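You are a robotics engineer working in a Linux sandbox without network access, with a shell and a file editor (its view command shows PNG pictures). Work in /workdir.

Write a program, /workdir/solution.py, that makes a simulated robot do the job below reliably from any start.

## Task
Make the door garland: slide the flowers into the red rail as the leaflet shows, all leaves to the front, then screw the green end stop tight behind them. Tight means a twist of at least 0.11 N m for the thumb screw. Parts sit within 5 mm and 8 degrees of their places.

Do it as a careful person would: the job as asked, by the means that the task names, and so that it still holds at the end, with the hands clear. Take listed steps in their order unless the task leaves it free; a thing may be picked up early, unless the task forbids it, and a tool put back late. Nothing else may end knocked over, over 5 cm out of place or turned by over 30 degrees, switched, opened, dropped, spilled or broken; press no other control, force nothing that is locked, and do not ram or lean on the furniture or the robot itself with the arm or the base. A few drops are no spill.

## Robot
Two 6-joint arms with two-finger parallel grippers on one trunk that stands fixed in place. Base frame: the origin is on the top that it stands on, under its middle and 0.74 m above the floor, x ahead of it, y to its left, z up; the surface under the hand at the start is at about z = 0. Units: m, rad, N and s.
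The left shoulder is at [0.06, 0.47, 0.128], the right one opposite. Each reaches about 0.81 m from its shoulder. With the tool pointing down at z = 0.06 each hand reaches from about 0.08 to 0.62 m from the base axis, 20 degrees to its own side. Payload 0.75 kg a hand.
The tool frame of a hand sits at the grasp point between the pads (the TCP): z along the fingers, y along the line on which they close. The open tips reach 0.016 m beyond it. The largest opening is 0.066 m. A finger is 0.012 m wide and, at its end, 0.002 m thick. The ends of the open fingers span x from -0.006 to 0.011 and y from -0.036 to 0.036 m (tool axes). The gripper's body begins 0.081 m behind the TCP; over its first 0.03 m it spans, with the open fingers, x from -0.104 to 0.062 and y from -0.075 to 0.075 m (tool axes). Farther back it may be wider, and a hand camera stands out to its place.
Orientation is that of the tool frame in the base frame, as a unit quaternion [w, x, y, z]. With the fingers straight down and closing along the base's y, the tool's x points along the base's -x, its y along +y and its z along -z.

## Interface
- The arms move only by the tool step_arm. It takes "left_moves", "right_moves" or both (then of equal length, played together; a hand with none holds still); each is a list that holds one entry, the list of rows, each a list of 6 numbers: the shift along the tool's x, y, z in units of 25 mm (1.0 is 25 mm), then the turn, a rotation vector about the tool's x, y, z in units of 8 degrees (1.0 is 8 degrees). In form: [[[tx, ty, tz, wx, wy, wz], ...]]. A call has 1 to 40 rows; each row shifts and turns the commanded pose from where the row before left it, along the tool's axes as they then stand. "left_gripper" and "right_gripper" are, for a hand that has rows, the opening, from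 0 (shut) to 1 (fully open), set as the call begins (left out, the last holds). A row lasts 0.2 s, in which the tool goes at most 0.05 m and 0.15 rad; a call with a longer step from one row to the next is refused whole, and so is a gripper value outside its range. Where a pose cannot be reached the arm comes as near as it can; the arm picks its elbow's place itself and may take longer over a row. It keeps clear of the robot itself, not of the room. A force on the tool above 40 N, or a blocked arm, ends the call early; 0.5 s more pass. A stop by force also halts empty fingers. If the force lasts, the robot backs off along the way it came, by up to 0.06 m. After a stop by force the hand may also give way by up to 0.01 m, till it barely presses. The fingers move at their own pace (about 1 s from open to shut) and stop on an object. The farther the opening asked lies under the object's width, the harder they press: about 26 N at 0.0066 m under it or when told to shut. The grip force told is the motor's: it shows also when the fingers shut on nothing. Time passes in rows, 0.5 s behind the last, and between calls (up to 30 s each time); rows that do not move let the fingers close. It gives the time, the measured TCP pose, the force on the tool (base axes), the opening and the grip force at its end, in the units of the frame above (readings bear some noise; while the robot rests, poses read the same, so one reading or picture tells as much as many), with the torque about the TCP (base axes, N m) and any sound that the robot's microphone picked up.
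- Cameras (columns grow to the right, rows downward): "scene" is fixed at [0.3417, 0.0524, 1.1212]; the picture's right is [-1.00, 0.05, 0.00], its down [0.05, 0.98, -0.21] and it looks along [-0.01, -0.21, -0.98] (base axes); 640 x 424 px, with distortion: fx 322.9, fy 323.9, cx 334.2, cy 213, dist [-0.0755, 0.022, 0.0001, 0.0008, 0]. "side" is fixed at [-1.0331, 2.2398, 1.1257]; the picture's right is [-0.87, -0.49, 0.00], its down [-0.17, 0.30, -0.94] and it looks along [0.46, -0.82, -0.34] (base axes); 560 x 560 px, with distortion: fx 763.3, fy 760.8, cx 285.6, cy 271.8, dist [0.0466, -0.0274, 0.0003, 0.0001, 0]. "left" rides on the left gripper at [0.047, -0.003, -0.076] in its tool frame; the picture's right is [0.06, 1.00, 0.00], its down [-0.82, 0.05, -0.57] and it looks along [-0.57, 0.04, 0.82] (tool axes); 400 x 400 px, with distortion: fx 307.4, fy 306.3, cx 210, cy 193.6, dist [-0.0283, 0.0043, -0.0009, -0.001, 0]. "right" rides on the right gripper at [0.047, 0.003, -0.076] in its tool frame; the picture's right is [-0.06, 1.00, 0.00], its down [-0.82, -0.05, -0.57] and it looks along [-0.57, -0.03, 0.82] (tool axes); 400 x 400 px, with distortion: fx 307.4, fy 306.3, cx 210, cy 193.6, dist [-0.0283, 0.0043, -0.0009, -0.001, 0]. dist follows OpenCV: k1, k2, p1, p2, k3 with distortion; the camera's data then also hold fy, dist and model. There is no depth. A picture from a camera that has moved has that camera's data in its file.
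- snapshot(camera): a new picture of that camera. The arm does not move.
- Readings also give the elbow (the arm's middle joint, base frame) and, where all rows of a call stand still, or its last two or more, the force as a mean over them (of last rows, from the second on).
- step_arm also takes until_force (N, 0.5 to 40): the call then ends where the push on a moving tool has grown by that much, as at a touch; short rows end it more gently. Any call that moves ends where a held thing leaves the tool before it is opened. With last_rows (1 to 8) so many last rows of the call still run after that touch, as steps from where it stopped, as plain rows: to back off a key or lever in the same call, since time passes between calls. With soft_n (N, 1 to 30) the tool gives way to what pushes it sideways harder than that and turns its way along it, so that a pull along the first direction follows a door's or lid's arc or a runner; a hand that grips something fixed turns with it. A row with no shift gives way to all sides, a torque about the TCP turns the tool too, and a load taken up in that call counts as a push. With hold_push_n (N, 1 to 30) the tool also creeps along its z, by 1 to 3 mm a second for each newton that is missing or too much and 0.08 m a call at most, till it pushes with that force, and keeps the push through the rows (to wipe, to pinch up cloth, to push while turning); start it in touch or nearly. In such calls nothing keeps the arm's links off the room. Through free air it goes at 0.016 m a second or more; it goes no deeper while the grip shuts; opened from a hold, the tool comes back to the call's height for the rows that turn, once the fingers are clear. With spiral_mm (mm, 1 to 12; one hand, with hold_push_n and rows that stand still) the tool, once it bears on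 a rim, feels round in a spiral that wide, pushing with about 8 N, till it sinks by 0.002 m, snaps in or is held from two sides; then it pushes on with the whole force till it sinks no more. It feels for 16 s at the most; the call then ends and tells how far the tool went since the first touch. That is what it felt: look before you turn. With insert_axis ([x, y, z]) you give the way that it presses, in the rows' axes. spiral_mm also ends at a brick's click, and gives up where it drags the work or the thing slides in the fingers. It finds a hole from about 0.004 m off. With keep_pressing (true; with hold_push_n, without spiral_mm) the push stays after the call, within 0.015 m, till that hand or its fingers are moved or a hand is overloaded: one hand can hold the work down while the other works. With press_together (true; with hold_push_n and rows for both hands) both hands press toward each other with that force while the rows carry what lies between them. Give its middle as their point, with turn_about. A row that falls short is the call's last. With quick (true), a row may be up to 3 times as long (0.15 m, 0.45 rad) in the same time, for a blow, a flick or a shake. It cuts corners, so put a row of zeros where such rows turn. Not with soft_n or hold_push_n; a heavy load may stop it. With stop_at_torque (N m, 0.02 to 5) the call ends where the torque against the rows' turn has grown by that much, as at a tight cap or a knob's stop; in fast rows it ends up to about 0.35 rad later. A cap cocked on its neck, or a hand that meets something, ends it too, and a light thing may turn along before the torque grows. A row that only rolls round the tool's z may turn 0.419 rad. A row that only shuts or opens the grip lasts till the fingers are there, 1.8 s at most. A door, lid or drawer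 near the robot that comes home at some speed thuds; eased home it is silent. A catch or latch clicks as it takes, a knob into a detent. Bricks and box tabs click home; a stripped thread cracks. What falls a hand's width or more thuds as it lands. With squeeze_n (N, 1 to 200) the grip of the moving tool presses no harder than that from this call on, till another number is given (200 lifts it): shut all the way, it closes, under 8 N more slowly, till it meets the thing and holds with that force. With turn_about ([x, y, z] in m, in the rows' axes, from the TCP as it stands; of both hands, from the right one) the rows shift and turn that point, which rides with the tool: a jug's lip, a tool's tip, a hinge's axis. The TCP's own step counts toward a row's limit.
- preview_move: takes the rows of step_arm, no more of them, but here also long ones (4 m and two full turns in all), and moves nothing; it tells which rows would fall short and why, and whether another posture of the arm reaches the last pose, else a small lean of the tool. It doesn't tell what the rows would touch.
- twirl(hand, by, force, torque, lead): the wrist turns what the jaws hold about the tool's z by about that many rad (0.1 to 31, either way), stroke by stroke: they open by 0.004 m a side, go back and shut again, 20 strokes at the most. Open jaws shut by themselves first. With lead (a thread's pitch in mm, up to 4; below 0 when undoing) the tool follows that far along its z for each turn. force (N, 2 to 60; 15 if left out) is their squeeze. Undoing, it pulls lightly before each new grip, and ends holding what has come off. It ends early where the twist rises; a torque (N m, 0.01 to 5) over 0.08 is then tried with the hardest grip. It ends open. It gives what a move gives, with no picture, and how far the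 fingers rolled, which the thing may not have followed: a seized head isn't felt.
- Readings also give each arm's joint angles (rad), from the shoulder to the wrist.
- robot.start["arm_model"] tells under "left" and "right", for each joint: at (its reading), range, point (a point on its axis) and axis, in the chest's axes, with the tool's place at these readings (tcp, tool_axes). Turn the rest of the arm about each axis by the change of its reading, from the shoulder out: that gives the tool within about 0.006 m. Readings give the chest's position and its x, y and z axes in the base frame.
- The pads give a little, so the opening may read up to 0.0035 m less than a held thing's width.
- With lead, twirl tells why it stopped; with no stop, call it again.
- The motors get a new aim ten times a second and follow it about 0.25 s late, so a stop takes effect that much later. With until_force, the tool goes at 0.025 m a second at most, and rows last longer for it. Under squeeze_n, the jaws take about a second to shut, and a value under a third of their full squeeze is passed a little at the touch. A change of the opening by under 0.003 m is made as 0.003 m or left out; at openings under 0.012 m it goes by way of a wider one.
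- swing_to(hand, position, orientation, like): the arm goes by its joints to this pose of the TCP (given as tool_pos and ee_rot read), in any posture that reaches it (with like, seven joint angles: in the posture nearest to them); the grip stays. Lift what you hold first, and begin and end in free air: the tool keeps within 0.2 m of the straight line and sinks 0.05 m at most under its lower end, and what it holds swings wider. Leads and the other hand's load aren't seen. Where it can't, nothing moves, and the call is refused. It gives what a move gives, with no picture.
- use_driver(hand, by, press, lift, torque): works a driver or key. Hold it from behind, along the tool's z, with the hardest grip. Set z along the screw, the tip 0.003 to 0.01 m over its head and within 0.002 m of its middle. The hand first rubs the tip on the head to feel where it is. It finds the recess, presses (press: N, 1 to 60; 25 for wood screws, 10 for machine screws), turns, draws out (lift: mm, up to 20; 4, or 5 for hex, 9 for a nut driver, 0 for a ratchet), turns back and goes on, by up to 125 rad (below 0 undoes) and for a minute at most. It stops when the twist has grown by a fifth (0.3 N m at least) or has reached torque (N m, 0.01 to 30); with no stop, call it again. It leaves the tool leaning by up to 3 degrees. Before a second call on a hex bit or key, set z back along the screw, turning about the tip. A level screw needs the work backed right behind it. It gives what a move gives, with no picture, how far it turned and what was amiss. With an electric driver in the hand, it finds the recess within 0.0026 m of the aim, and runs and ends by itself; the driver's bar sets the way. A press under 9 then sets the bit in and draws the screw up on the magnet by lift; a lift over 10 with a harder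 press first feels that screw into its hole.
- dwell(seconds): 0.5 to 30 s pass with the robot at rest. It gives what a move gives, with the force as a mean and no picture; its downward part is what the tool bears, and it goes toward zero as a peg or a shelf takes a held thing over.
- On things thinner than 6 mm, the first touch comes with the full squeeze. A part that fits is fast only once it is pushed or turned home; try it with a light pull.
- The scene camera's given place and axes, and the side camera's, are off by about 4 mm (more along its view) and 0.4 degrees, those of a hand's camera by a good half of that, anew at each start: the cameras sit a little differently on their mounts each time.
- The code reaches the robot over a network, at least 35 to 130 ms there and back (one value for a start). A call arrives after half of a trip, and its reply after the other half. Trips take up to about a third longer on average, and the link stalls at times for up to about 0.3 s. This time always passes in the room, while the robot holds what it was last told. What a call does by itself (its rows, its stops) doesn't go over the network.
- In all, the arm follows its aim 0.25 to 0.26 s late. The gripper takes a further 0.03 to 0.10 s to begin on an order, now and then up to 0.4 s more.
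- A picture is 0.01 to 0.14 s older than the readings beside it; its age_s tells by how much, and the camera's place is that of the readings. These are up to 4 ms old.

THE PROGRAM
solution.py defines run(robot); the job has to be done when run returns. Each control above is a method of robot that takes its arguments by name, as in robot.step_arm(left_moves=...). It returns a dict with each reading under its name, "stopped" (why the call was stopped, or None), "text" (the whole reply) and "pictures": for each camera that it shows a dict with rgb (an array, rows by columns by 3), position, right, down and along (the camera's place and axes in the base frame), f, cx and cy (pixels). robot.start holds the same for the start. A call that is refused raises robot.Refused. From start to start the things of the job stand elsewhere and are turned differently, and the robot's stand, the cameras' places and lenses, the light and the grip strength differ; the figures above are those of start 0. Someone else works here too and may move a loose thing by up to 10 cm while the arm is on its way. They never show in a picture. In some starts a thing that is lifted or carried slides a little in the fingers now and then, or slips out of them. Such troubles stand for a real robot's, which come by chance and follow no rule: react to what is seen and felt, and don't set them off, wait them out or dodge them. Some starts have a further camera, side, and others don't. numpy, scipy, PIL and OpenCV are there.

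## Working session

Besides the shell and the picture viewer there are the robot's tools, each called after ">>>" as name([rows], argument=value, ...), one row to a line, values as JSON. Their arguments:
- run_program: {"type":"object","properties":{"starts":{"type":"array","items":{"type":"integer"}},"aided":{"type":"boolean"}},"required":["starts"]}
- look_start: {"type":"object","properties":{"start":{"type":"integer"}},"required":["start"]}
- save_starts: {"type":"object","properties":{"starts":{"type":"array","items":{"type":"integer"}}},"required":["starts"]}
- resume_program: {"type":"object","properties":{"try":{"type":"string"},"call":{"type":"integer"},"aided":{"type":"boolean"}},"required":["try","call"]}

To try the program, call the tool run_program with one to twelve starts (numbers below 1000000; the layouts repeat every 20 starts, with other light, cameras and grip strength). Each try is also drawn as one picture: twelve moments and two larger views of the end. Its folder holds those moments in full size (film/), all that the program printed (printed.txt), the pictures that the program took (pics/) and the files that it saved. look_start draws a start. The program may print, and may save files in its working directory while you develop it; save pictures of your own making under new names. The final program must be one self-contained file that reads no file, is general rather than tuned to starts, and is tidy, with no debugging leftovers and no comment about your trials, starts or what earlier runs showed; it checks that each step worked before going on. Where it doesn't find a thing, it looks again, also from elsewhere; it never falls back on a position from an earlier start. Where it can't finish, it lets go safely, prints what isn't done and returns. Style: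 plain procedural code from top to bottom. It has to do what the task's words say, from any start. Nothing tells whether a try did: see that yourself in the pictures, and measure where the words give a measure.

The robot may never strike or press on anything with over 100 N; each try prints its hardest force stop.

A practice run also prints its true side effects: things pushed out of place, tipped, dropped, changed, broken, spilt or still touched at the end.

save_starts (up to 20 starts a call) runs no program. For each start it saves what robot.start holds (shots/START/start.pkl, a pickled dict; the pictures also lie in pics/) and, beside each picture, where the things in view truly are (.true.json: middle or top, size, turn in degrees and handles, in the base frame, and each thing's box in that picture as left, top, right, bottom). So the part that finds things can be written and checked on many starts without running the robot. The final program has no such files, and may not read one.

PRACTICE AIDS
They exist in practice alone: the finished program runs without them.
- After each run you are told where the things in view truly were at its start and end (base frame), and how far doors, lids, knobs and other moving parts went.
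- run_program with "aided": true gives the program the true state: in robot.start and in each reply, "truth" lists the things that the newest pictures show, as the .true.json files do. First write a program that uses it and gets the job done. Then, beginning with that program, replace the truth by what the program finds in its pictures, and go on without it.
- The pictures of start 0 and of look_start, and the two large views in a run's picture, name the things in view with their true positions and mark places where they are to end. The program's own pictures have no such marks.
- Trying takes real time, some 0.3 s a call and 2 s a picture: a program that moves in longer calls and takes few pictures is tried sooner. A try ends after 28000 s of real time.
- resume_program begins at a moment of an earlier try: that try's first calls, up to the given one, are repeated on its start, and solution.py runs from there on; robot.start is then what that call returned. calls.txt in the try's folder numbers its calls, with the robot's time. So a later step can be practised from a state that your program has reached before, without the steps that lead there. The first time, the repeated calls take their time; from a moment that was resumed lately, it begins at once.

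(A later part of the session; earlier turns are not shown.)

```bash
cd /workdir; cat src/50_find.py src/60_plan.py
```

```text
# ---------------------------------------------------------------- finding the board, the leaflet and the loose things

BOARD_TOP = 0.012


def find_board(view):
    """The rail's frame from the fixed camera, or None."""
    blue = cv2.morphologyEx((view["paints"][BLUE] > 0.9).astype(np.uint8), cv2.MORPH_OPEN, np.ones((3, 3)))
    points = on_level(view, np.argwhere(blue)[:, ::-1], BOARD_TOP)[:, :2]
    points = points[(np.abs(points - [0.35, 0.0]) < [0.3, 0.5]).all(1)]
    if len(points) < 2000:
        return None
    middle, sides, angle = cv2.minAreaRect(points.astype(np.float32))
    fits = []
    for half_turns in (0, 1):
        yaw = (angle + 90 * (sides[0] > sides[1]) + 180 * half_turns) * DEG
        guess = frame([*middle, BOARD_TOP], turn(yaw * Z)) @ frame(-BOARD_PARTS[0]["middle"] * [1, 1, 0])
        fits.append(fit([view], BOARD_PARTS[:2], guess, [0.02, 0.02, 1e-5, 1e-5, 1e-5, 0.05], reaches=(6, 4, 3))[:2])
    view["free"] = np.ones(blue.shape, bool)
    pose, found = max(fits, key=lambda entry: overlap([view], RAIL_PARTS, entry[0])[0])
    return pose if found > 0.5 else None


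def find_leaflet(view):
    """The leaflet's frame from the fixed camera: where there is paper just inside its front's border and none outside."""
    paper = cv2.morphologyEx((view["paints"][WHITE] > 0.5).astype(np.float32), cv2.MORPH_CLOSE, np.ones((5, 5)))
    paper = cv2.GaussianBlur(paper, (0, 0), 1)
    along, up = np.linspace(-0.19, 0.19, 16), np.linspace(0.01, 0.11, 8)
    inside = [(-0.09, y, 0.02) for y in along] + [(-0.097 + 0.366 * z, y, z) for y in (-0.2, 0.2) for z in up]
    outside = [(-0.106, y, 0.0) for y in along] + [(-0.1 + 0.366 * z, y, z) for y in (-0.222, 0.222) for z in up]
    places = np.array([(x, y, 0) for x in np.arange(0.48, 0.72, 0.005) for y in np.arange(-0.2, 0.2, 0.005)])

    def contrast(yaw):
        within, beyond = (sample(paper, seen_at(view, places[:, None] + points @ turn(yaw * Z).T)).mean(1)
                          for points in (np.array(inside), np.array(outside)))
        return (within - beyond).max(), frame(places[(within - beyond).argmax()], turn(yaw * Z))

    pose = max((contrast(yaw) for yaw in np.arange(-20, 21, 2) * DEG), key=lambda entry: entry[0])[1]
    return fit([view], TENT["parts"], pose, [0.005, 0.005, 1e-5, 1e-5, 1e-5, 0.03], reaches=(3, 2, 2))[0]


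def ground(points, slope=0.01):
    """The height of what lies under some points: table, board or rail. Steps are eased over slope millimetres."""
    x, y, _ = apply(inverse(S["board"]), points).T / MM

    def within(left, right, near, far):
        return np.clip(np.minimum(np.minimum(x - left, right - x), np.minimum(y - near, far - y)) / slope, 0, 1)

    return (BOARD_TOP * within(-94.8, 165.2, -196, 464) + 0.012 * within(-15, 15, -21, 369)
            - 0.006 * within(-12, 12, -21, 25))


def set_down(kind, pose):
    points = apply(pose, KINDS[kind]["wire"])
    return shifted(pose, (ground(points, 7) - points[:, 2]).max() * Z)


def mask_out(view, parts, pose):
    paints, window = drawn(view, [{**piece, "paint": 0} for piece in parts], pose)
    view["free"][window] &= paints == ANY


def free_pixels(view, known):
    """Marks the pixels that are not taken up by the fingers, the leaflet or things already known."""
    if "open" not in view:
        columns, rows = np.meshgrid(np.arange(0.5, view["size"][0], 2), np.arange(0.5, view["size"][1], 2))
        rays = rays_of(view, np.column_stack([columns.ravel(), rows.ravel()]))
        blocked = hidden(view, rays, np.inf, [(WIDE_TENT, inverse(view["pose"]) @ S["leaflet"])])
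        view["open"] = ~blocked.reshape(rows.shape).repeat(2, 0).repeat(2, 1)
    view["free"] = view["open"].copy()
    for thing in known:
        mask_out(view, KINDS[thing["kind"]]["parts"], thing["pose"])


def share_map(views, paint, points, radius):
    """How much of a paint the pictures show around each point, and how many of them show the point at all."""
    total, count = np.zeros(points.shape[:-1]), np.zeros(points.shape[:-1])
    for view in views:
        seen = apply(inverse(view["pose"]), points)
        pixels = pixels_of(view, seen)
        inside = ((pixels > 0) & (pixels < view["size"] - 1)).all(-1) & (seen[..., 2] > 0.03)
        weight = inside * sample(view["free"].astype(np.float32), pixels) / (0.1 + (seen ** 2).sum(-1))
        total += weight * sample(view["paints"][paint] ** 2, pixels)
        count += weight
    total, count = (cv2.GaussianBlur(values, (0, 0), radius) for values in (total, count))
    return total / (count + 1.0), count


def spots_of(views, kind, middle, half):
    """Places within a rectangle where a kind's main colour shows, the clearest first."""
    xs, ys = (np.arange(m - h, m + h, 0.003) for m, h in zip(middle, half))
    points = np.stack([*np.meshgrid(xs, ys), np.zeros((len(ys), len(xs)))], -1)
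    points[..., 2] = ground(points.reshape(-1, 3)).reshape(points.shape[:2]) + 0.016
    share = share_map(views, kind, points, 2.2)[0]
    share -= 0.7 * cv2.GaussianBlur(share, (0, 0), 12)
    peaks = np.argwhere((share == cv2.dilate(share, np.ones((11, 11)))) & (share > 0.12))
    spots = [points[row, column] for row, column in sorted(peaks, key=lambda peak: -share[tuple(peak)])]
    if kind == GOLD:
        on_lips = [abs(x) < 0.022 and 0.01 < y < 0.38 for x, y, _ in (apply(inverse(S["board"]), spot) for spot in spots)]
        return [spot for spot, lips in zip(spots, on_lips) if not lips]
    return spots


def best_views(views, spot, count=3):
    def worth(view):
        pixels = seen_at(view, spot + 0.02 * np.array([X, -X, Y, -Y, 0 * X, 2 * X, -2 * X, 2 * Y, -2 * Y]))
        pixels = pixels[((pixels > 0) & (pixels < view["size"] - 1)).all(1)].astype(int)
        return view["free"][pixels[:, 1], pixels[:, 0]].sum() ** 2 / np.linalg.norm(spot - view["pose"][:3, 3])
    return [view for view in sorted(views, key=worth, reverse=True)[:count] if worth(view) > 20]


def match(views, kind, pose):
    """How well a pose explains the pictures, from -1 to 1, and the area that it explains."""
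    gain, area = overlap(views, KINDS[kind]["parts"], pose)
    return gain / (area + 60), gain


def sharpen(views, kind, pose, others=(), reaches=(6, 4, 3, 3)):
    """Fits a thing's edges. One that stands nearly upright on a flat is taken to stand just so."""
    parts, middle = KINDS[kind]["parts"], KINDS[kind]["middle"]
    lean = 0.03 if kind == GREEN else 0.1
    pose, found, _ = fit(views, parts, pose, [0.004, 0.004, 0.002, lean, lean, 0.1], middle, reaches, 3, others)
    if angle_between(pose[:3, 2], Z) < 8 * DEG and kind != GOLD:
        upright = frame(pose[:3, 3], turn(shortest_turn(pose[:3, 2], Z)) @ pose[:3, :3])
        heights = ground(apply(upright, parts[0]["points"] * 0.8))
        if heights.max() == np.median(heights) and abs(heights.max() - pose[2, 3]) < 0.004:
            upright, as_found, _ = fit(views, parts, at_height(upright, heights.max()),
                                       [0.002, 0.002, 0.0002, 0.002, 0.002, 0.1], np.zeros(3), (4, 3, 3), 3, others)
            if as_found > found - 0.1:
                return upright, as_found
    return pose, found


def judged(views, kind, pose, others=()):
    """A thing with its pose fitted, and how well that explains the pictures."""
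    pose, found = sharpen(views, kind, pose, others)
    quality, gain = match(views, kind, pose)
    return {"kind": kind, "pose": pose, "gain": gain, "quality": min(quality, found + 0.1)}


def thing_at(views, kind, spot):
    """The thing of this kind that best explains the pictures near a spot."""
    parts, middle = KINDS[kind]["parts"], KINDS[kind]["middle"]

    def best_of(tilts, ways, spread, rounds):
        groups = [[turn(yaw * DEG * Z) @ turn(tilt * DEG * X) @ turn(way * DEG * Z) for yaw in range(0, 360, 15)]
                  for tilt in tilts for way in ways]
        groups = [[set_down(kind, frame(spot - axes @ middle, axes)) for axes in group] for group in groups]
        spreads = np.array([0.003, 0.003, 0, spread, spread, 0.15])
        return judged(views, kind, search(views, parts, groups, spreads, middle, rounds, lambda pose: set_down(kind, pose)))

    thing = best_of([90 if kind == GOLD else 0], [0], 0, 6)
    if thing["quality"] < 0.75:
        ways = (0,) if kind == GOLD else (0, 90) if kind in (WHITE, GREEN) else (0, 90, 180, 270)
        tipped = best_of((22, 75, 105, 140, 175), ways, 0.12, 9)
        if tipped["gain"] > 1.05 * thing["gain"]:
            return tipped
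    return thing


def screw_in_post(views):
    pose = S["board"] @ frame(np.array([*POST, 4.3]) * MM)
    near = best_views(views, apply(pose, [0, 0, 0.04]))
    gain, area = overlap(near, KINDS[GOLD]["parts"][3:], pose)
    return {"kind": GOLD, "pose": pose} if gain > 0.3 * area + 60 else None


def find_things(views, wanted, known, middle=(0.36, -0.06), half=(0.28, 0.45)):
    """Looks for things of the wanted kinds (a list, with repeats) that are not yet known."""
    things = []
    for kind in KINDS:
        for view in views:
            free_pixels(view, known + things)
        if kind == GOLD and kind in wanted and screw_in_post(views):
            things.append(screw_in_post(views))
            continue
        tried, likely = [], []
        while sum(thing["quality"] > 0.65 and thing["gain"] > 1300 for thing in likely) < wanted.count(kind) > len(tried) - 4:
            spots = [spot for spot in spots_of(views, kind, middle, half)
                     if all(np.linalg.norm(spot - other) > 0.02 for other in tried)]
            if not spots:
                break
            tried.append(spots[0])
            near = best_views(views, spots[0])
            thing = thing_at(near, kind, spots[0]) if near else {"quality": 0, "gain": 0}
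            if thing["quality"] > 0.45 and thing["gain"] > 200:
                likely.append(thing)
                for view in views:
                    mask_out(view, KINDS[kind]["parts"], thing["pose"])
        things += sorted(likely, key=lambda thing: -thing["quality"] * thing["gain"])[:wanted.count(kind)]
    return things


def map_clutter(views):
    """Takes whatever is neither bare table, board nor a known thing for a heap up to 0.07 m high."""
    xs, ys = (corner + FIELD_CELL * np.arange(size) for corner, size in zip(FIELD_CORNER, FIELD_SIZE))
    points = np.stack([*np.meshgrid(xs, ys), np.zeros((len(ys), len(xs)))], -1)
    for view in views:
        free_pixels(view, S["loose"] + S["fixed"])
    share, count = share_map(views, WOOD, points, 1.5)
    heap = ((share < 0.4) & (count > 1)).astype(np.uint8)
    on_board = (ground(points.reshape(-1, 3)) > 0).reshape(heap.shape).astype(np.uint8)
    heap[cv2.dilate(on_board, np.ones((7, 7))) > 0] = 0
    for thing in S["loose"]:
        for x, y in (apply(thing["pose"], KINDS[thing["kind"]]["wire"])[:, :2] - FIELD_CORNER) / FIELD_CELL:
            cv2.circle(heap, (round(x), round(y)), 2, 0, -1)
    heap = cv2.morphologyEx(heap, cv2.MORPH_OPEN, np.ones((5, 5)))
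    S["clutter"] = np.minimum(0.07, 0.9 * FIELD_CELL * cv2.distanceTransform(heap, cv2.DIST_L2, 3))


def is_gone(view, thing):
    """Whether a picture shows bare table or board where a thing should be."""
    middle = apply(thing["pose"], KINDS[thing["kind"]]["middle"])
    seen = apply(inverse(view["pose"]), middle + 0.004 * np.array([X, -X, Y, -Y, 0 * X]))
    pixels = pixels_of(view, seen)
    if (seen[:, 2] < 0.03).any() or (pixels < 8).any() or (pixels > view["size"] - 9).any():
        return False
    return sample(view["paints"][WOOD if ground(middle[None])[0] == 0 else BLUE], pixels[None]).min() > 0.9


# ---------------------------------------------------------------- planning grasps and places

PAD, TIP = 0.003, 0.0161  # the pads' middle along the tool's x, and the finger tips along its z
PITCH_RANGE = (-50 * DEG, 38 * DEG)
SCREW_PITCHES = (-56 * DEG, -29 * DEG)  # at these the camera sees the tip past the knob
HOVER = 0.045
RAIL_FLOOR = 0.006
ALL_ROUND = range(0, 360, 15)


def grips_of(kind):
    """Where a kind can be taken: the part, the height on its axis, the width there, how far the tips
    reach past it (all in millimetres), the ways that the camera may face, and what speaks against it."""
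    if kind == GOLD:
        return [(3, 40.2, 24.4, 4.5, ALL_ROUND, 0), (1, 19.2, 13.8, 3, ALL_ROUND, 2), (0, 8, 4.4, 3, ALL_ROUND, 3)]
    if kind == GREEN:
        return [(0, 12, 19.8, 4, (90, 270), 0), (0, 12, 38, 4, (0, 180), 2)]
    head = (4, 23.5, 28.5, 6, ALL_ROUND, 0) if kind == WHITE else (4, 22, 31, 6, ALL_ROUND, 0)
    return [head, (0, 1.6, 38, 4, (0, 180), 2), (0, 1.6, 20, 4, (90, 270), 2)]


@functools.cache
def grasps_of(kind):
    """All the ways to take a kind, as poses of the tool in the thing's frame."""
    grasps = []
    for number, height, width, depth, ways, cost in grips_of(kind):
        rest = [piece for k, piece in enumerate(KINDS[kind]["parts"]) if k != number and not (kind == GOLD and k > 3)]
        rest = solid(rest, 0.005)
        for way in ways:
            for pitch in range(-175, 181, 5):
                pose = frame([0, 0, height * MM], down(way * DEG, pitch * DEG)) @ frame([-PAD, 0, depth * MM - TIP])
                askew = 0 if kind == GOLD else 2.5 * abs(math.cos(way * DEG))
                grasps.append({"pose": pose, "width": width * MM, "rest": rest, "pitch": pitch * DEG, "cost": cost, "askew": askew})
    return grasps


def fits_the_thing(grasp):
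    """Whether the fingers, shut or open, and the hand miss the thing's other parts."""
    if "fits" not in grasp:
        shut, wide = (fingers_at(round(grasp["width"] / MM) + more) for more in (0, 16))
        grasp["fits"] = all(gap_between(shape, backed(grasp["pose"], back), grasp["rest"], np.eye(4)) > least
                            for shape, back, least in ((shut, 0, 0.001), (wide, 0, 0.001), (wide, 0.012, 0.001), (BODY, 0, 0.005)))
    return grasp["fits"]


def others_than(thing):
    return [other for other in S["loose"] + S["fixed"] if other is not thing]


def lean_cost(pose):
    return (angle_between(pose[:3, 2], -Z) / (35 * DEG)) ** 2


def visit(hand, pose, width, things):
    """What it costs to have the hand at a pose round a thing of this width, and how wide it can open there."""
    stations = [pose, backed(pose, 0.015), backed(pose, HOVER)]
    if not all(can_reach(hand, station) for station in stations + [at_height(pose, 0.125), at_height(stations[2], 0.125)]):
        return math.inf, width
    best = math.inf, width
    for spare, cost in ((0.02, 0), (0.012, 1), (0.007, 3)):
        if cost < best[0]:
            room = 0.008
            for station in stations:
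                room = min(room, room_for_hand(station, width + spare, things)) if room > 0 else room
            if room > 0:
                best = min(best, (cost + 4 * max(0.0, 1 - room / 0.006), width + spare))
    return best


def cheapest(options, cost_of, most=math.inf):
    """The best of (least cost, option) pairs. cost_of gives an option's further cost and a result."""
    best = most, None
    for least, option in sorted(options, key=lambda entry: entry[0]):
        if least >= best[0] - 0.3:
            break
        more, result = cost_of(option)
        if least + more < best[0]:
            best = least + more, result
    return best


def usable_grasps(thing):
    """The grasps that come from above and close nearly level, with the tool's pose and a first cost."""
    for grasp in grasps_of(thing["kind"]):
        pose = thing["pose"] @ grasp["pose"]
        if pose[2, 2] < -0.55 and abs(pose[2, 1]) < 0.45:
            yield grasp, pose, grasp["cost"] + lean_cost(pose) + 3 * abs(pose[2, 1]) + thing["failed"].count(id(grasp)) * 3


def plan_delivery(thing, goals):
    """The best way for the right hand to take a thing straight to one of some poses: its cost and the plan."""
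    things = others_than(thing)

    def take_cost(option):
        grasp, pose = option
        if not can_reach("right", pose) or not fits_the_thing(grasp):
            return math.inf, None
        cost, width = visit("right", pose, grasp["width"], things)
        if cost == math.inf:
            return cost, None
        more, goal = cheapest([(0, goal) for goal in goals],
                              lambda goal: (visit("right", goal @ grasp["pose"], grasp["width"], things)[0], goal))
        return cost + more, {"hand": "right", "thing": thing, "grasp": grasp, "width": width, "goal": goal}

    low, high = SCREW_PITCHES if thing["kind"] == GOLD else (-26 * DEG, 26 * DEG)
    return cheapest([(cost + grasp["askew"] + lean_cost(grasp["pose"]), (grasp, pose)) for grasp, pose, cost in usable_grasps(thing)
                     if low < grasp["pitch"] < high and not grasp["cost"]], take_cost, 12 if thing["kind"] == GOLD else 6)


def in_lane(kind, pose, margin=0.0):
    """Whether a thing is in the way of the flowers, their leaves or the finger that slides them along."""
    x, y, z = apply(inverse(S["board"]) @ pose, KINDS[kind]["wire"]).T
    along = (y > -0.035 - margin) & (y < 0.365 - 0.038 * len(S["fixed"]) + margin)
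    return (along & (x < 0.021 + margin) & (x > np.where(z > 0.0135, -0.088, -0.018) - margin)).any()


def put_pitch(kind, hold):
    """The tool's pitch that sets a held thing down best: upright, or a screw on its side; and the tilt that is left."""
    upright = math.atan2(hold[0, 2], -hold[2, 2])
    wanted = upright - math.copysign(math.pi / 2, upright) if kind == GOLD else upright
    pitch = float(np.clip(wanted, *PITCH_RANGE))
    return pitch, abs(wanted - pitch)


def free_spots(thing, hand):
    """Level places with room around them, and what speaks against each."""
    taken = np.vstack([apply(other["pose"], KINDS[other["kind"]]["wire"][::3]) for other in others_than(thing)]
                      + [apply(S["board"], POST_SHAPE["wire"])])
    ring = 0.026 * np.array([X, Y, -X, -Y, X + Y, X - Y, Y - X, -X - Y])
    spots = []
    for x in np.arange(0.13, 0.48, 0.015):
        for y in np.arange(-0.42, 0.3, 0.015):
            spot = np.array([x, y, 0.0])
            heights = ground(spot + ring)
            spot[2] = heights[0]
            nearest = np.linalg.norm(taken[:, :2] - spot[:2], axis=1).min()
            spans = [math.dist(spot[:2], shoulder(side)[:2]) for side in (hand, "right")]
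            if np.ptp(heights) == 0 and spot[2] <= BOARD_TOP and nearest > 0.035 and 0.25 < spans[0] < 0.585:
                cost = (5 * math.dist(spot, thing["pose"][:3, 3]) + 60 * max(0, 0.07 - nearest)
                        + sum(min(6, 30 * max(0, span - 0.5)) for span in spans) + 4 * (spans[1] > 0.58))
                spots.append((cost, spot))
    return spots


def plan_put_down(hand, thing, hold, width, spots):
    """Where to set a held thing down out of the way, so that the right hand can take it from there: cost and pose."""
    kind, things = thing["kind"], others_than(thing)
    pitch = put_pitch(kind, hold)[0]

    def cost_at(option):
        spot, yaw = option
        axes = down(yaw, pitch) @ hold[:3, :3]
        if kind != GOLD and angle_between(axes[:, 2], Z) < 10 * DEG:
            axes = turn(shortest_turn(axes[:, 2], Z)) @ axes
        goal = frame(spot - axes @ KINDS[kind]["middle"] + 0.02 * Z, axes)
        if not can_reach(hand, goal @ inverse(hold)):
            return math.inf, None
        goal = set_down(kind, goal)
        points = apply(goal, KINDS[kind]["wire"])
        if (in_lane(kind, goal, 0.012) or abs(points[:, 2].min() - spot[2]) > 0.0005 or height_over(points) < -0.001
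                or gap_between(KINDS[kind], goal, TENT, S["leaflet"]) < 0.025 or gap_between(KINDS[kind], goal, MAST, np.eye(4)) < 0.025):
            return math.inf, None
        room = room_from_things(KINDS[kind], goal, things)
        if room < 0.012:
            return math.inf, None
        cost = visit(hand, goal @ inverse(hold), width, things)[0] + 100 * (0.03 - room)
        if cost < math.inf and kind == GOLD:
            regrasp = frame(apply(goal, [0, 0, 0.04]), down(heading(goal[:3, 2]), 38 * DEG)) @ frame([-PAD, 0, -0.012])
            cost += min(8, visit("right", regrasp, 0.025, things)[0])
        elif cost < math.inf and tilt_of(goal) < 25 * DEG:
            regrasps = [frame(spot + 0.032 * Z, down(heading(goal[:3, 0]) + way * DEG)) for way in (90, -90)]
            cost += min(4, *(visit("right", pose, 0.031, things)[0] for pose in regrasps))
        return cost, goal

    yaw_now = heading(-(thing["pose"] @ inverse(hold))[:3, 0])
    return cheapest([(cost + 0.002 * abs(swing), (spot, yaw_now + swing * DEG)) for cost, spot in spots
                     for swing in range(-180, 180, 30)], cost_at, 25)


def plan_relay(thing):
    """The best way for either hand to stand a thing up, as far as one step can, at a better place."""
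    things = others_than(thing)
    spots = {hand: free_spots(thing, hand) for hand in HANDS}

    def take_cost(option):
        hand, grasp, pose = option
        if not can_reach(hand, pose) or not fits_the_thing(grasp):
            return math.inf, None
        cost, width = visit(hand, pose, grasp["width"], things)
        return cost, {"hand": hand, "thing": thing, "grasp": grasp, "width": width}

    options = []
    for grasp, pose, cost in usable_grasps(thing):
        pitch, left = put_pitch(thing["kind"], inverse(grasp["pose"]))
        cost += 0.3 * grasp["askew"] + (pitch / (35 * DEG)) ** 2 + left / (6 * DEG)
        options += [(cost + 2 * (hand == "left"), (hand, grasp, pose)) for hand in HANDS]
    for _ in range(6):
        plan = cheapest(options, take_cost)[1]
        if not plan:
            return None
        hand, grasp = plan["hand"], plan["grasp"]
        plan["goal"] = plan_put_down(hand, thing, inverse(grasp["pose"]), grasp["width"], spots[hand])[1]
        if plan["goal"] is not None:
            return plan
        options = [entry for entry in options if entry[1][0] != hand or abs(entry[1][1]["pitch"] - grasp["pitch"]) > 0.1]
    return None
```

```bash
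cd /workdir; cat src/70_handle.py src/80_job.py
```

```text
# ---------------------------------------------------------------- travelling, taking and setting down

TRAVEL_HEIGHT = 0.075
SOFT_GRIP, FIRM_GRIP = 3, 20
PARK = {hand: frame([0.2, 0.36 * SIDE[hand], 0.26], down(-0.5 * SIDE[hand], 0.2)) for hand in HANDS}
WAYPOINTS = {hand: [frame([0.27, 0.22 * SIDE[hand], 0.13], down(yaw * DEG * SIDE[hand])) for yaw in (-50, 40, -140)] for hand in HANDS}

# Places to look from: x, y, z, and the camera's yaw and pitch in degrees.
LOOKOUTS = {
    "right": [(.20, -.28, .26, 20, 15), (.33, -.40, .26, -10, 15), (.45, -.38, .29, 150, 30), (.42, -.22, .29, 170, 35),
              (.40, -.07, .29, 180, 35), (.17, -.05, .27, 180, 25), (.16, -.17, .24, 90, 5), (.29, -.17, .20, 100, 10)],
    "left": [(.20, .27, .26, -20, 15), (.45, .29, .29, -160, 30), (.41, .12, .29, -175, 35), (.17, .10, .27, -180, 25),
             (.30, .20, .20, -100, 10)]}


class Setback(Exception):
    """A step did not work out; the things have to be looked at afresh."""


def expect(condition, trouble):
    if not condition:
        raise Setback(trouble)


def go(hand, poses, speed):
    stopped = move(hand, poses, speed)
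    expect(not stopped, f"the {hand} arm was stopped: {stopped}")


def lifted(pose):
    """A pose raised till the hand and its load pass over everything that lies about."""
    points = [fingers_at(66)["wire"], BODY["wire"]]
    if S["held"]:
        points.append(apply(S["held"]["hold"], KINDS[S["held"]["kind"]]["wire"]))
    return shifted(pose, max(0.0, TRAVEL_HEIGHT - apply(pose, np.vstack(points))[:, 2].min()) * Z)


def route(hand, pose, speed):
    """A way to a pose that the arm can follow clear of the leaflet and the mast, or None."""
    start, end = lifted(tool(hand)), lifted(pose)
    ways = [[]] + [[via] for via in WAYPOINTS[hand]]
    ways += [[frame(WAYPOINTS[hand][0][:3, 3], start[:3, :3]), frame(WAYPOINTS[hand][0][:3, 3], end[:3, :3])]]
    ways += [[first, second] for first in WAYPOINTS[hand] for second in WAYPOINTS[hand] if first is not second]
    least = min(0.015, room_from_furniture(start) - 0.002, room_from_furniture(end) - 0.002)
    for vias in ways:
        stops = [start, *vias, end]
        path = [lifted(step) for a, b in zip(stops, stops[1:]) for step in straight_path(hand, a, b, 0.9 * speed)]
        if all(can_reach(hand, step) and room_from_furniture(step) > least for step in path):
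            return [start, *path, pose]
    return None


def travel(hand, pose):
    other = HANDS[hand == "left"]
    if math.dist(tool(other)[:3, 3], PARK[other][:3, 3]) > 0.05:
        go(other, route(other, PARK[other], 0.22) or [lifted(tool(other)), PARK[other]], 0.22)
    speed = 0.14 if S["held"] else 0.22
    path = route(hand, pose, speed)
    expect(path, f"the {hand} hand has no way to its place")
    go(hand, path, speed)


def arrive(hand, pose, way, point=(0, 0, 0), within=0.0005):
    """Goes the last bit to a pose along a direction, in steps that keep the joints turning the same way."""
    go(hand, [shifted(pose, -0.016 * way)], 0.08)
    settle(hand, shifted(pose, -0.012 * way), point, 0.001, 3)
    go(hand, [shifted(pose, -0.003 * way)], 0.05)
    return settle(hand, pose, point, within)


def survey():
    """Looks the table over with both hands and finds all the things that are not yet in their places."""
    wanted = (ORDER + [GREEN, GOLD])[len(S["fixed"]):]
    S["loose"], views = [], []
    for hand in ("left", "right"):
        set_grip(hand, FULL_OPENING, rest=0)
        for x, y, z, yaw, pitch in LOOKOUTS[hand]:
            pose = frame([x, y, z], down(yaw * DEG, pitch * DEG))
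            if room_from_furniture(pose) > 0.015 and can_reach(hand, pose):
                travel(hand, pose)
                views.append((hand, read_joints(hand), look(hand)))
    for hand, q, view in views:
        view["pose"] = camera_at(hand, q, S["errors"][hand])
    views = [view for _, _, view in views]
    S["loose"] = [{**thing, "failed": []} for thing in find_things(views, wanted, S["fixed"])]
    map_clutter(views)
    S["stale"] = False


def check_places(view, skip=None):
    gone = [thing for thing in S["loose"] if thing is not skip and is_gone(view, thing)]
    expect(not gone, "a thing is no longer where it was")


def look_closely(hand, thing):
    """Finds a thing anew near its last place, from several sides."""
    middle = apply(thing["pose"], KINDS[thing["kind"]]["middle"])
    yaw, views = heading(middle - shoulder(hand)), []
    set_grip(hand, FULL_OPENING, rest=0)
    for swing, pitch in ((0, -15), (70, 0), (-70, 0), (180, 25), (0, -35), (120, 15), (-120, 15)):
        axes = down(yaw + swing * DEG, pitch * DEG)
        pose = frame(middle - 0.085 * axes[:, 2] + 0.02 * axes[:, 0], axes)
        if len(views) < 3 and can_reach(hand, lifted(pose)) and room_from_furniture(lifted(pose)) > 0.015:
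            travel(hand, lifted(pose))
            views.append(look(hand))
    found = find_things(views, [thing["kind"]], others_than(thing), middle[:2], (0.045, 0.045)) if views else []
    expect(found, f"the {KINDS[thing['kind']]['name']} is not where it was")
    thing.update(found[0])


def recognise(view, thing):
    """Corrects a thing's pose by a picture; tells whether the picture shows it about where it was."""
    others = others_than(thing)
    free_pixels(view, others)
    seen = judged([view], thing["kind"], thing["pose"], placed_models(others))
    change = step_between(thing["pose"], seen["pose"], KINDS[thing["kind"]]["middle"])
    if seen["quality"] < 0.55 or np.linalg.norm(change[:3]) > 0.006 or np.linalg.norm(change[3:]) > 12 * DEG:
        return False
    thing.update(seen)
    return True


def take(plan):
    """Picks a thing up. Tells whether it did; if not, the thing lay otherwise than the plan took it to."""
    hand, thing, grasp = plan["hand"], plan["thing"], plan["grasp"]
    set_grip(hand, FULL_OPENING, rest=0)
    travel(hand, backed(thing["pose"] @ grasp["pose"], HOVER))
    view = look(hand)
    check_places(view)
    if not recognise(view, thing):
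        thing["failed"].append(id(grasp))
        look_closely(hand, thing)
        return False
    pose = thing["pose"] @ grasp["pose"]
    set_grip(hand, plan["width"], rest=0)
    arrive(hand, pose, pose[:3, 2], (PAD, 0, TIP))
    set_grip(hand, 0, rest=8, squeeze_n=FIRM_GRIP if thing["kind"] in (GREEN, GOLD) else SOFT_GRIP)
    thing["failed"].append(id(grasp))
    expect(abs(opening(hand) - grasp["width"]) < 0.006, f"the fingers missed the {KINDS[thing['kind']]['name']}")
    hold = inverse(tool(hand)) @ thing["pose"]
    hold[1, 3] = inverse(grasp["pose"])[1, 3]
    S["loose"] = [other for other in S["loose"] if other is not thing]
    S["held"] = {"kind": thing["kind"], "thing": thing, "hold": hold, "hand": hand, "width": grasp["width"]}
    go(hand, [shifted(tool(hand), 0.02 * Z)], 0.05)
    return True


def look_at_load(hand):
    """Takes a picture and measures how the thing now sits in the fingers."""
    held = S["held"]
    shape = KINDS[held["kind"]]
    expect(opening(hand) > 0.5 * held["width"], f"the {shape['name']} slipped out of the fingers")
    view = look(hand)
    free_pixels(view, [])
    centre = apply(inverse(held["hold"]), [PAD, 0, TIP - 0.005])
    axes = np.kron(np.eye(2), view["tool"][:3, :3])
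    firmness = axes @ np.diag(np.array([0.003, 0.0007, 0.002, 0.04, 0.08, 0.06]) ** -2.0) @ axes.T

    def refined(guess):
        pose, found, _ = fit([view], shape["parts"], guess, firmness, centre, (8, 5, 3, 3), 3)
        quality, gain = match([view], held["kind"], pose)
        return gain, min(quality, found + 0.2), pose

    before = view["tool"] @ held["hold"]
    gain, quality, pose = refined(before)
    if quality < 0.7:
        slides = [nudged(before, axes @ [x * MM, 0, z * MM, 0, swing * DEG, 0], centre)
                  for x in (-6, -3, 0, 3, 6) for z in (-3, 0, 3, 6, 9) for swing in range(-60, 61, 10)]
        other = refined(max(slides, key=lambda pose: overlap([view], shape["parts"], pose)[0]))
        if other[0] > 1.1 * gain and other[1] > quality + 0.08:
            gain, quality, pose = other
    expect(quality > 0.4, f"the {shape['name']} is not to be seen in the fingers")
    held["hold"] = inverse(view["tool"]) @ pose
    return view


def let_go(hand):
    """Opens round the held thing, draws back and looks at it."""
    held = S["held"]
    thing, pose = held["thing"], tool(hand)
    thing["pose"] = pose @ held["hold"]
    width = visit(hand, pose, held["width"], others_than(thing))[1]
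    set_grip(hand, max(width, held["width"] + 0.007), rest=4)
    S["held"] = None
    S["loose"].append(thing)
    go(hand, [backed(pose, 0.025)], 0.06)
    set_grip(hand, FULL_OPENING, rest=0)
    go(hand, [backed(pose, HOVER)], 0.06)
    view = look(hand)
    if not recognise(view, thing):
        look_closely(hand, thing)
    return view


def put_down(hand, goal=None):
    """Sets the held thing down at a pose on the table, or wherever there is room for it."""
    held = S["held"]
    thing = held["thing"]
    if goal is not None:
        pose = goal @ inverse(held["hold"])
        travel(hand, shifted(pose, 0.025 * Z))
        check_places(look_at_load(hand))
        moved = pose @ held["hold"]
        if angle_between(moved[:3, 2], goal[:3, 2]) > 10 * DEG:
            goal = None
        elif tilt_of(goal) > DEG:
            goal = set_down(thing["kind"], moved)
    if goal is None:
        goal = plan_put_down(hand, thing, held["hold"], held["width"], free_spots(thing, hand))[1]
        expect(goal is not None, "there is no room to set a thing down")
        travel(hand, shifted(goal @ inverse(held["hold"]), 0.025 * Z))
    arrive(hand, shifted(goal @ inverse(held["hold"]), 0.001 * Z), -Z, held["hold"][:3, 3], 0.001)
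    let_go(hand)


def relay(thing):
    plan = plan_relay(thing)
    expect(plan, f"no hand can take the {KINDS[thing['kind']]['name']}")
    if take(plan):
        put_down(plan["hand"], plan["goal"])


def recover():
    """Lets go of what is held, as low as it safely can, and draws both hands up."""
    held = S["held"]
    if held and opening(held["hand"]) > 0.5 * held["width"]:
        try:
            put_down(held["hand"])
        except Setback:
            pass
    S["held"], S["stale"] = None, True
    for hand in HANDS:
        if tool(hand)[2, 3] < 0.15:
            set_grip(hand, min(FULL_OPENING, opening(hand) + 0.012), rest=3)
            move(hand, [backed(tool(hand), 0.025), lifted(backed(tool(hand), 0.025))], 0.06)


# ---------------------------------------------------------------- the job

ORDER = [ORANGE, WHITE, YELLOW, WHITE, ROSE, WHITE, YELLOW, WHITE, ORANGE]  # as the leaflet shows
FOOT_LENGTH, LAST_PLACE = 0.038, 0.345


def rail_in(view):
    """The rail's frame as a picture shows it; the rail has a little play in its blocks."""
    others = placed_models(S["loose"] + S["fixed"])
    if S["held"]:
        others.append((KINDS[S["held"]["kind"]]["parts"], view["tool"] @ S["held"]["hold"]))
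    spread = [0.001, 0.001, 0.0003, 0.001, 0.001, 0.004]
    pose, found, _ = fit([view], RAIL_PARTS, S["board"], spread, reaches=(5, 3, 3), spacing=3, others=others + [(BOARD_PARTS[2:], S["board"])])
    return pose if found > 0.4 else S["board"]


def bay_poses(kind):
    """The poses of a thing, in the rail's frame, at which it is to be let go."""
    if kind == GOLD:
        return [frame([0, 0, RAIL_FLOOR], turn(yaw * DEG * Z)) for yaw in ALL_ROUND]
    place = [0, 0 if kind == GREEN else 0.002, RAIL_FLOOR]
    return [frame(place, turn(yaw * Z)) for yaw in ([0, math.pi] if kind in (WHITE, GREEN) else [0])]


def is_seated(thing):
    """Whether a flower stands in the rail, the stop over the screw hole, or the screw in the stop."""
    kind, pose = thing["kind"], inverse(S["rail"]) @ thing["pose"]
    x, y, z = pose[:3, 3]
    if kind == GOLD:
        return math.hypot(x, y) < 0.004 and z < RAIL_FLOOR + 0.006 and tilt_of(pose) < 15 * DEG
    square = pose[0, 0] if kind not in (WHITE, GREEN) else abs(pose[0, 0])
    along = abs(y) < 0.0009 if kind == GREEN else -0.005 < y < 0.36
    return along and abs(x) < 0.002 and abs(z - RAIL_FLOOR) < 0.0025 and square > math.cos(5 * DEG) and tilt_of(pose) < 5 * DEG


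def seat(plan):
    """Takes a thing to the open end of the rail and sets it in."""
    hand, kind, held = "right", plan["thing"]["kind"], S["held"]
    goal = inverse(S["board"]) @ plan["goal"]
    clear = 0.022 if kind == GOLD else 0.012
    travel(hand, shifted(S["board"] @ goal @ inverse(held["hold"]), (clear + 0.012) * Z))
    for _ in range(3):
        before = held["hold"]
        S["rail"] = rail_in(look_at_load(hand))
        change = step_between(before, held["hold"], np.zeros(3))
        pose = S["rail"] @ goal @ inverse(held["hold"])
        if visit(hand, pose, held["width"], S["loose"] + S["fixed"])[0] == math.inf:
            return put_down(hand)
        go(hand, [shifted(pose, (clear + 0.002) * Z)], 0.05)
        settle(hand, shifted(pose, (clear - 0.002) * Z), held["hold"][:3, 3])
        if _ and np.linalg.norm(change[:3]) < 0.001 and np.linalg.norm(change[3:]) < 2 * DEG:
            break
    if kind == GOLD:
        go(hand, [shifted(pose, 0.017 * Z)], 0.03)
        settle(hand, shifted(pose, 0.0165 * Z), held["hold"][:3, 3], 0.0003)
        go(hand, [shifted(pose, 0.008 * Z)], 0.03)
        go(hand, [shifted(pose, 0.002 * Z)], 0.03)
    else:
        go(hand, [shifted(pose, 0.006 * Z)], 0.03)
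        settle(hand, shifted(pose, 0.0055 * Z), held["hold"][:3, 3], tries=2)
        go(hand, [shifted(pose, 0.001 * Z)], 0.03)
    S["rail"] = rail_in(let_go(hand))


def next_step(kind):
    """Does one step towards having a thing of this kind in the open end; returns the thing once it is there."""
    if S["stale"]:
        survey()
    check_places(overview())
    mine = [thing for thing in S["loose"] if thing["kind"] == kind]
    expect(mine, f"no {KINDS[kind]['name']} was found")
    seated = [thing for thing in mine if is_seated(thing)]
    blocking = [thing for thing in S["loose"] if in_lane(thing["kind"], thing["pose"])]
    goals = [S["board"] @ pose for pose in bay_poses(kind)]

    def effort(thing):
        cost, plan = plan_delivery(thing, goals)
        far = math.dist(thing["pose"][:3, 3], shoulder("right"))
        return cost + 5 * far + 3 * tilt_of(thing["pose"]) - 20 * any(thing is other for other in blocking), plan, thing

    _, plan, thing = (0, None, seated[0]) if seated else min(map(effort, mine), key=lambda entry: entry[0])
    blocking = [other for other in blocking if other is not thing]
    if blocking:
        relay(blocking[0])
    elif seated:
        return thing
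    elif not plan:
        relay(thing)
    elif take(plan):
        seat(plan)
    return None


def pusher_at(thing, y):
    """The pose of the nearly shut fingers behind a flower at this place along the rail."""
    pitch = -20 - 125 * max(0.0, y - 0.15)
    behind = 0.014 if thing["kind"] == WHITE else 0.0155
    return S["rail"] @ frame([0, y - behind, 0.028], down(90 * DEG, pitch * DEG)) @ frame([0.0016, 0, -TIP])


def slide_home(thing):
    """Pushes a flower along the rail as far as it goes; tells whether it got there."""
    end = LAST_PLACE - FOOT_LENGTH * len(S["fixed"])
    y = apply(inverse(S["rail"]), thing["pose"][:3, 3])[1]
    set_grip("right", 0.004, rest=0)
    start = pusher_at(thing, y - 0.014)
    travel("right", shifted(start, 0.02 * Z))
    go("right", [start], 0.05)
    settle("right", pusher_at(thing, y - 0.008), (0, 0, TIP), 0.001, 3)
    for mark in (y + 0.035, end - 0.012):
        if y < mark < end - 0.01:
            go("right", [pusher_at(thing, step) for step in np.linspace(y, mark, 2 + int((mark - y) / 0.05))[1:]], 0.07)
            y = mark
    go("right", [pusher_at(thing, end - 0.003)], 0.03)
    settle("right", pusher_at(thing, end + 0.0005 * (1 + len(thing["pushes"]))), (0, 0, TIP), 0.001, 2)
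    thing["pushes"].append(end)
    go("right", [shifted(pusher_at(thing, end - 0.012), 0.005 * Z), shifted(pusher_at(thing, end - 0.03), 0.035 * Z)], 0.08)
    set_grip("right", FULL_OPENING, rest=0)
    go("right", [shifted(pusher_at(thing, end - 0.04), 0.06 * Z)], 0.03)
    thing["pose"] = S["rail"] @ frame([0, end, RAIL_FLOOR], (inverse(S["rail"]) @ thing["pose"])[:3, :3])
    view = look("right")
    expect(recognise(view, thing), "a flower did not arrive at its place")
    short = end - apply(inverse(rail_in(view)), thing["pose"][:3, 3])[1]
    return short < 0.002


def tighten(screw):
    return True


def finish_one(kind):
    """Gets the next part into its place for good; tells whether that worked."""
    for _ in range(24):
        try:
            thing = next_step(kind)
            if thing:
                thing.setdefault("pushes", [])
            if thing and (kind == GREEN or (tighten(thing) if kind == GOLD else slide_home(thing))):
                S["loose"] = [other for other in S["loose"] if other is not thing]
                S["fixed"].append(thing)
                return True
        except Setback as trouble:
            print("Setback:", trouble)
            recover()
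    return False


def find_the_work():
    for hand in HANDS:
        move(hand, [PARK[hand]], 0.22)
    for _ in range(3):
        view = overview()
        S["board"] = S["rail"] = find_board(view)
        if S["board"] is not None:
            S["leaflet"] = find_leaflet(view)
            return True
    return False


def run(robot):
    start_arms(robot)
    start_cameras()
    S.update(loose=[], fixed=[], held=None, stale=True, clutter=np.zeros(FIELD_SIZE[::-1]))
    if not find_the_work():
        print("Not done: the board with the rail was not found.")
        return
    steps = ORDER + [GREEN, GOLD]
    for number, kind in enumerate(steps):
        if not finish_one(kind):
            print("Not done:", ", ".join(KINDS[left]["name"] for left in steps[number:]))
            break
    for hand in HANDS:
        move(hand, [lifted(tool(hand)), PARK[hand]], 0.2)
```

```bash
cd /workdir; cat dev/rec.py dev/lv.py dev/st.py dev/t_full.py dev/t_screw.py dev/a1.py dev/replay.py dev/boot.py; ls runs/009_start39 runs/009_start22
```

```text
import pickle,copy
class Rec:
    """records every call"""
    def __init__(s,robot): s.r=robot; s.start=robot.start; s.log=[]; s.Refused=robot.Refused; s.n=0
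    def __getattr__(s,name):
        f=getattr(s.r,name)
        def call(**kw):
            st=None
            if name=='snapshot' and 'board' in S:
                st=copy.deepcopy({k:S.get(k) for k in('errors','doubt','loose','fixed','held','rail','board','leaflet','wood')}); st['reply']={k:v for k,v in S['reply'].items() if k!='pictures'}
            out=f(**kw); s.n+=1; m=[k for k in kw if 'moves' in k]
            s.log.append(dict(call=name,n=s.n,kw={k:v for k,v in kw.items() if 'moves' not in k},out=dict(out),state=st,hand=m[0].split('_')[0] if m else kw.get('hand'),rows=len(kw[m[0]][0]) if m else '')); return out
        return call
def LOG(tag,**kw): S['robot'].log.append(dict(call='note',tag=tag,**kw))
def SAVE(): pickle.dump((S['robot'].start,S['robot'].log,{k:S[k] for k in('errors','board','leaflet') if k in S}),open('log.pkl','wb'))
def _hook():
    g=globals(); _settle=g['settle']; _exp=g['expect']; _take=g['take']; _judged=g['judged']
    def settle(hand,*a,**k):
        n=S['robot'].n; m=_settle(hand,*a,**k); LOG('settle',calls=S['robot'].n-n,miss=np.round(m*[1e3,1e3,1e3,57,57,57],1)); return m
    def expect(c,t):
        if c is None or c is False or (not isinstance(c,(dict,list)) and not c) or (isinstance(c,(dict,list)) and not len(c)): LOG('SETBACK',why=t)
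        _exp(c,t)
    def take(plan):
        t=plan['thing']; LOG('take',hand=plan['hand'],kind=t['kind'],at=np.round(t['pose'][:3,3],3),tilt=round(tilt_of(t['pose'])/DEG),b=round(plan['grasp']['pitch']/DEG),w=plan['grasp']['width'],to=np.round(plan['goal'][:3,3],3)); return _take(plan)
    _send=g['send_aims']
    def send_aims(hand,aims,**k):
        q0=read_joints(hand); a0=S['aim'][hand].copy(); w0=S['way'][hand].copy(); r=_send(hand,aims,**k)
        if aims: S['robot'].log[-1]['mv']=dict(q0=q0,a0=a0,w0=w0,a1=np.array(aims[-1]),q1=read_joints(hand),n=len(aims),fr=S['friction'][hand].copy())
        return r
    g.update(send_aims=send_aims,settle=settle,expect=expect,take=take)
_hook()
# log viewer: lv.py run [text a b | pics n1 n2 ... | range a b]
import pickle,sys,re,cv2,numpy as np
start,log,X=pickle.load(open(f'/workdir/runs/{sys.argv[1]}/log.pkl','rb')); mode=sys.argv[2]; A=[int(a) for a in sys.argv[3:]]
def grid(ims,cols):
    ims=ims+[ims[0]*0]*(-len(ims)%cols); return np.vstack([np.hstack(ims[i:i+cols]) for i in range(0,len(ims),cols)])
if mode=='text':
    n=0
    for e in log:
        n=e.get('n',n)
        if not A[0]<=n<=A[1]: continue
        if e['call']=='note': print('   #',e['tag'],{k:(np.round(v,4).tolist() if isinstance(v,(np.ndarray,float)) else v) for k,v in e.items() if k not in('call','tag')})
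        elif e['call']=='snapshot': print(n,'snap',e['kw']['camera'])
        else:
            o=e['out']; h=e.get('hand') or 'right'
            print(n,e['call'][:4],h[0],e.get('rows',''),*[f'{k[-7:]}={round(v,3)}' for k,v in e['kw'].items() if isinstance(v,(int,float))],o[h+'_tool_pos'],o[h+'_gripper_width'],o[h+'_finger_force'],o[h+'_contact_force'],o['stopped'] or '',o.get('sound',''))
else:
    E=[e for e in log if e['call']=='snapshot' and (e['n'] in A if mode=='pics' else A[0]<=e['n']<=A[1] and e['kw']['camera']!='scene')]; ims=[]
    size=400 if len(E)<=4 else 300 if len(E)<=10 else 240
    for e in E[:24]:
        im=cv2.resize((255*(e['out']['pictures'][e['kw']['camera']]['rgb'][:,:,::-1]/255.)**.75).astype(np.uint8),(size,size),interpolation=cv2.INTER_AREA); cv2.putText(im,str(e['n']),(3,16),0,.55,(0,255,255),2); ims.append(im)
    cv2.imwrite('/workdir/v/m.png',grid(ims,min(len(ims),{400:4,300:5,240:6}[size]))); print([e['n'] for e in E])
exec(open('/workdir/dev/geo.py').read()); exec(open('/workdir/dev/fake.py').read())
_L={}
def bright(rgb,g=.7): return (255*(np.clip(rgb,0,255)/255.)**g).astype(np.uint8)[:,:,::-1].copy()
COL=np.array([(255,80,0),(90,140,190),(0,170,0),(255,255,255),(60,60,60),(200,0,255),(0,120,255),(0,200,160),(0,255,255),(0,0,255)],np.uint8)
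def logof(run):
    if run not in _L: _L.clear(); _L[run]=pickle.load(open(f'/workdir/runs/{run}/log.pkl','rb'))
    return _L[run]
def at(run,n):
    """restores the state before picture n; look() then returns that picture"""
    import copy
    start,log,_=logof(run); e=[e for e in log if e.get('n')==n][0]
    R=Fake(start); start_arms(R); start_cameras(); S.update(copy.deepcopy(e['state'])); S['clutter']=np.zeros(FIELD_SIZE[::-1])
    R.snapshot=lambda camera:e['out']; globals()['sight']=lambda *a:1
    return e
def truth_near(e,name,p):
    T=[t for t in e['out'].get('truth') or [] if name in t['name']]
    return min(T,key=lambda t:np.linalg.norm(np.subtract(t['centre'],p))) if T else None
def zoom(v,im,p,mm=45,size=240,scale=1):
    px=seen_at(v,np.array(p))*scale; r=int(307/np.linalg.norm(p-v['pose'][:3,3])*mm/1000*scale)
    return cv2.resize(cv2.getRectSubPix(im,(2*r,2*r),tuple(px)),(size,size),interpolation=cv2.INTER_AREA)
def pair(v,kind,pose,mm=45,size=240):
    p=apply(pose,KINDS[kind]['middle'])
    return [zoom(v,draw(v,[(KINDS[kind]['parts'],pose)]),p,mm,size,2),zoom(v,COL[v['paints'].argmax(0)],p,mm,size)]
_run=run
def run(robot):
    try: _run(Rec(robot))
    finally: SAVE()
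_run=run
def in_lane(*a): return False
def twist(): return read_pose('right')[:3,2]@S['reply']['right_wrist_torque']
def roll(by,dz=0):
    h='right'; q=read_joints(h); q2=readings_for(h,shifted(tool(h),-dz*Z)) if dz else q.copy(); q2[5]=q[5]+by; n=1+int(abs(by)/.14)
    return follow(h,[q+(q2-q)*t for t in np.arange(1,n+1)/n],touching=True)
def tighten(screw):
    h='right'; R=S['robot']
    def where():
        s=R.snapshot(camera=h); t=[t for t in s.get('truth') or [] if 'screw' in t['name']]; return [(t['centre'],t['yaw'],t['tilt']) for t in t]
    print('set',where())
    spot=apply(S['rail'],[0,0,.006+.0365+TIP]); q=readings_for(h,frame(spot,down(90*DEG)))
    pose=frame(spot,down(90*DEG+q[5]+2.7))
    set_grip(h,.036,rest=0); travel(h,backed(pose,HOVER)); arrive(h,pose,-Z,(0,0,TIP),.0003)
    for k in range(7):
        roll(.2); base=twist(); set_grip(h,0,rest=6,squeeze_n=6); T=[twist()]; w=opening(h)
        for j in range(5):
            roll(1.0,.0002); T.append(twist())
            if abs(T[-1]-base)>.07 and abs(T[-2]-base)>.07 and j: break
        else: j=9
        print(k,round(base,2),w,np.round(T,2),np.round((tool(h)[:3,3]-spot)*1000,1),where())
        set_grip(h,.034,rest=3); roll(-2.7-read_joints(h)[5])
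        if j<9: break
    for sq in (6,10,15,20,200):
        roll(.1); base=twist(); set_grip(h,0,rest=6,squeeze_n=sq); T=[]
        for j in range(4): roll(.2); T.append(twist())
        print(sq,S['reply']['right_finger_force'],round(base,2),np.round(T,2),where(),[l for l in S['reply']['text'].split('\n') if 'sound' in l]); set_grip(h,.034,rest=3)
    move(h,[shifted(tool(h),.05*Z)]); print('end',where())
    return True
def run(robot):
    ORDER.clear()
    try: _run(Rec(robot))
    finally: SAVE()
exec(open('/workdir/dev/st.py').read())
ims=[]; run_=sys.argv[1]
for n in map(int,sys.argv[2:]):
    e=at(run_,n); h=e['kw']['camera']; held=S['held']; before=held['hold'].copy()
    try: v=look_at_load(h)
    except Setback as t: v=look(h); print(t)
    pose=v['tool']@held['hold']; free_pixels(v,[]); k=held['kind']; t=truth_near(e,KINDS[k]['name'].split()[-1],pose[:3,3])
    c=apply(pose,{GOLD:[0,0,.0245],GREEN:[0,0,.0075],WHITE:[0,0,.016]}.get(k,[-.0335,0,.017]))
    print(n,np.round(step_between(before,held['hold'],np.zeros(3))*[1e3,1e3,1e3,57,57,57],1),np.round(match([v],k,pose),2),t and (np.round((c-t['centre'])*1000,1),t['tilt']),round(tilt_of(pose)/DEG,1))
    px=seen_at(v,apply(pose,KINDS[k]['middle']+[0,.008,0])).astype(int); print('    shade',np.round([s[px[1],px[0]] for s in shade_of(v['rgb'])],2))
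    ims+=pair(v,k,pose)
cv2.imwrite('v/m.png',grid(ims,6))
# rebuilds a run's log with states, by replaying its own solution.py
import pickle,sys,os
d=f'/workdir/runs/{sys.argv[1]}'; start,log,X_=pickle.load(open(d+'/log.pkl','rb')); calls=iter([e for e in log if e['call']!='note'])
class Play:
    Refused=RuntimeError
    def __init__(s): s.start=start
    def __getattr__(s,name):
        def f(**kw):
            e=next(calls); assert e['call']==name,(e['n'],name); return e['out']
        return f
src=open(d+'/solution.py').read(); a=src.index('import pickle'); b=src.index('_run=run')
os.chdir(d); exec(src[:a]+open('/workdir/dev/rec.py').read()+src[b:].replace('print(','(lambda *a:0)(')); run(Play())
# bootstrap colour rules
from scipy.spatial import ConvexHull
PAINTS=("blue","wood","green","white","dark","red","orange","yellow","gold","rose")
BLUE,WOOD,GREEN,WHITE,DARK,RED,ORANGE,YELLOW,GOLD,ROSE=range(10); ANY=-1
def paint_chances(rgb):
    hsv=cv2.cvtColor(rgb/255,cv2.COLOR_RGB2HSV);h,s,v=hsv[...,0],hsv[...,1],hsv[...,2]*255
    sg=lambda x:1/(1+np.exp(-np.clip(x,-30,30)))
    def hue(c,w,soft=3): return sg((w-np.abs((h-c+180)%360-180))/soft)
    P=np.stack([hue(212,25)*sg((s-.45)/.05),hue(31,8,2)*sg((s-.3)/.04)*sg((.8-s)/.04),hue(120,50)*sg((s-.3)/.05)*sg((v-12)/3),
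      sg((.3-s)/.04)*sg((v-55)/8),sg((42-v)/6),hue(345,28)*sg((s-.22)/.05)*sg((v-30)/6),hue(15,12)*sg((s-.72)/.04),hue(42,12,2)*sg((s-.72)/.04),
      np.maximum(hue(44,12,2)*sg((s-.5)/.05),sg((v-225)/10)*sg((.6-s)/.05)),hue(355,18)*sg((s-.6)/.05)*sg((110-v)/10)],-1)
    return P.astype(np.float32)
def part(paint,points,traced=True):
    points=np.asarray(points,float)*MM
    planes=np.unique(np.round(ConvexHull(points).equations,6),axis=0).astype(np.float32)
    middle=(points.min(0)+points.max(0))/2
    return dict(paint=paint,points=points,planes=planes,middle=middle,radius=np.linalg.norm(points-middle,axis=1).max(),traced=traced)
def prism(paint,plan,low,high,traced=True): return part(paint,[(x,y,z) for z in (low,high) for x,y in plan],traced)
def box(paint,x,y,z,traced=True): return prism(paint,[(a,b) for a in x for b in y],*z,traced)
def turned(paint,profile,sides=20,at=(0,0),traced=True):
    ring=np.arange(sides)*2*math.pi/sides
    return part(paint,[(at[0]+r*math.cos(a),at[1]+r*math.sin(a),z) for r,z in profile for a in ring],traced)
runs/009_start22:
calls.txt
film
film.png
log.pkl
pics
printed.txt
solution.py

runs/009_start39:
calls.txt
film
film.png
log.pkl
pics
printed.txt
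solution.py
```

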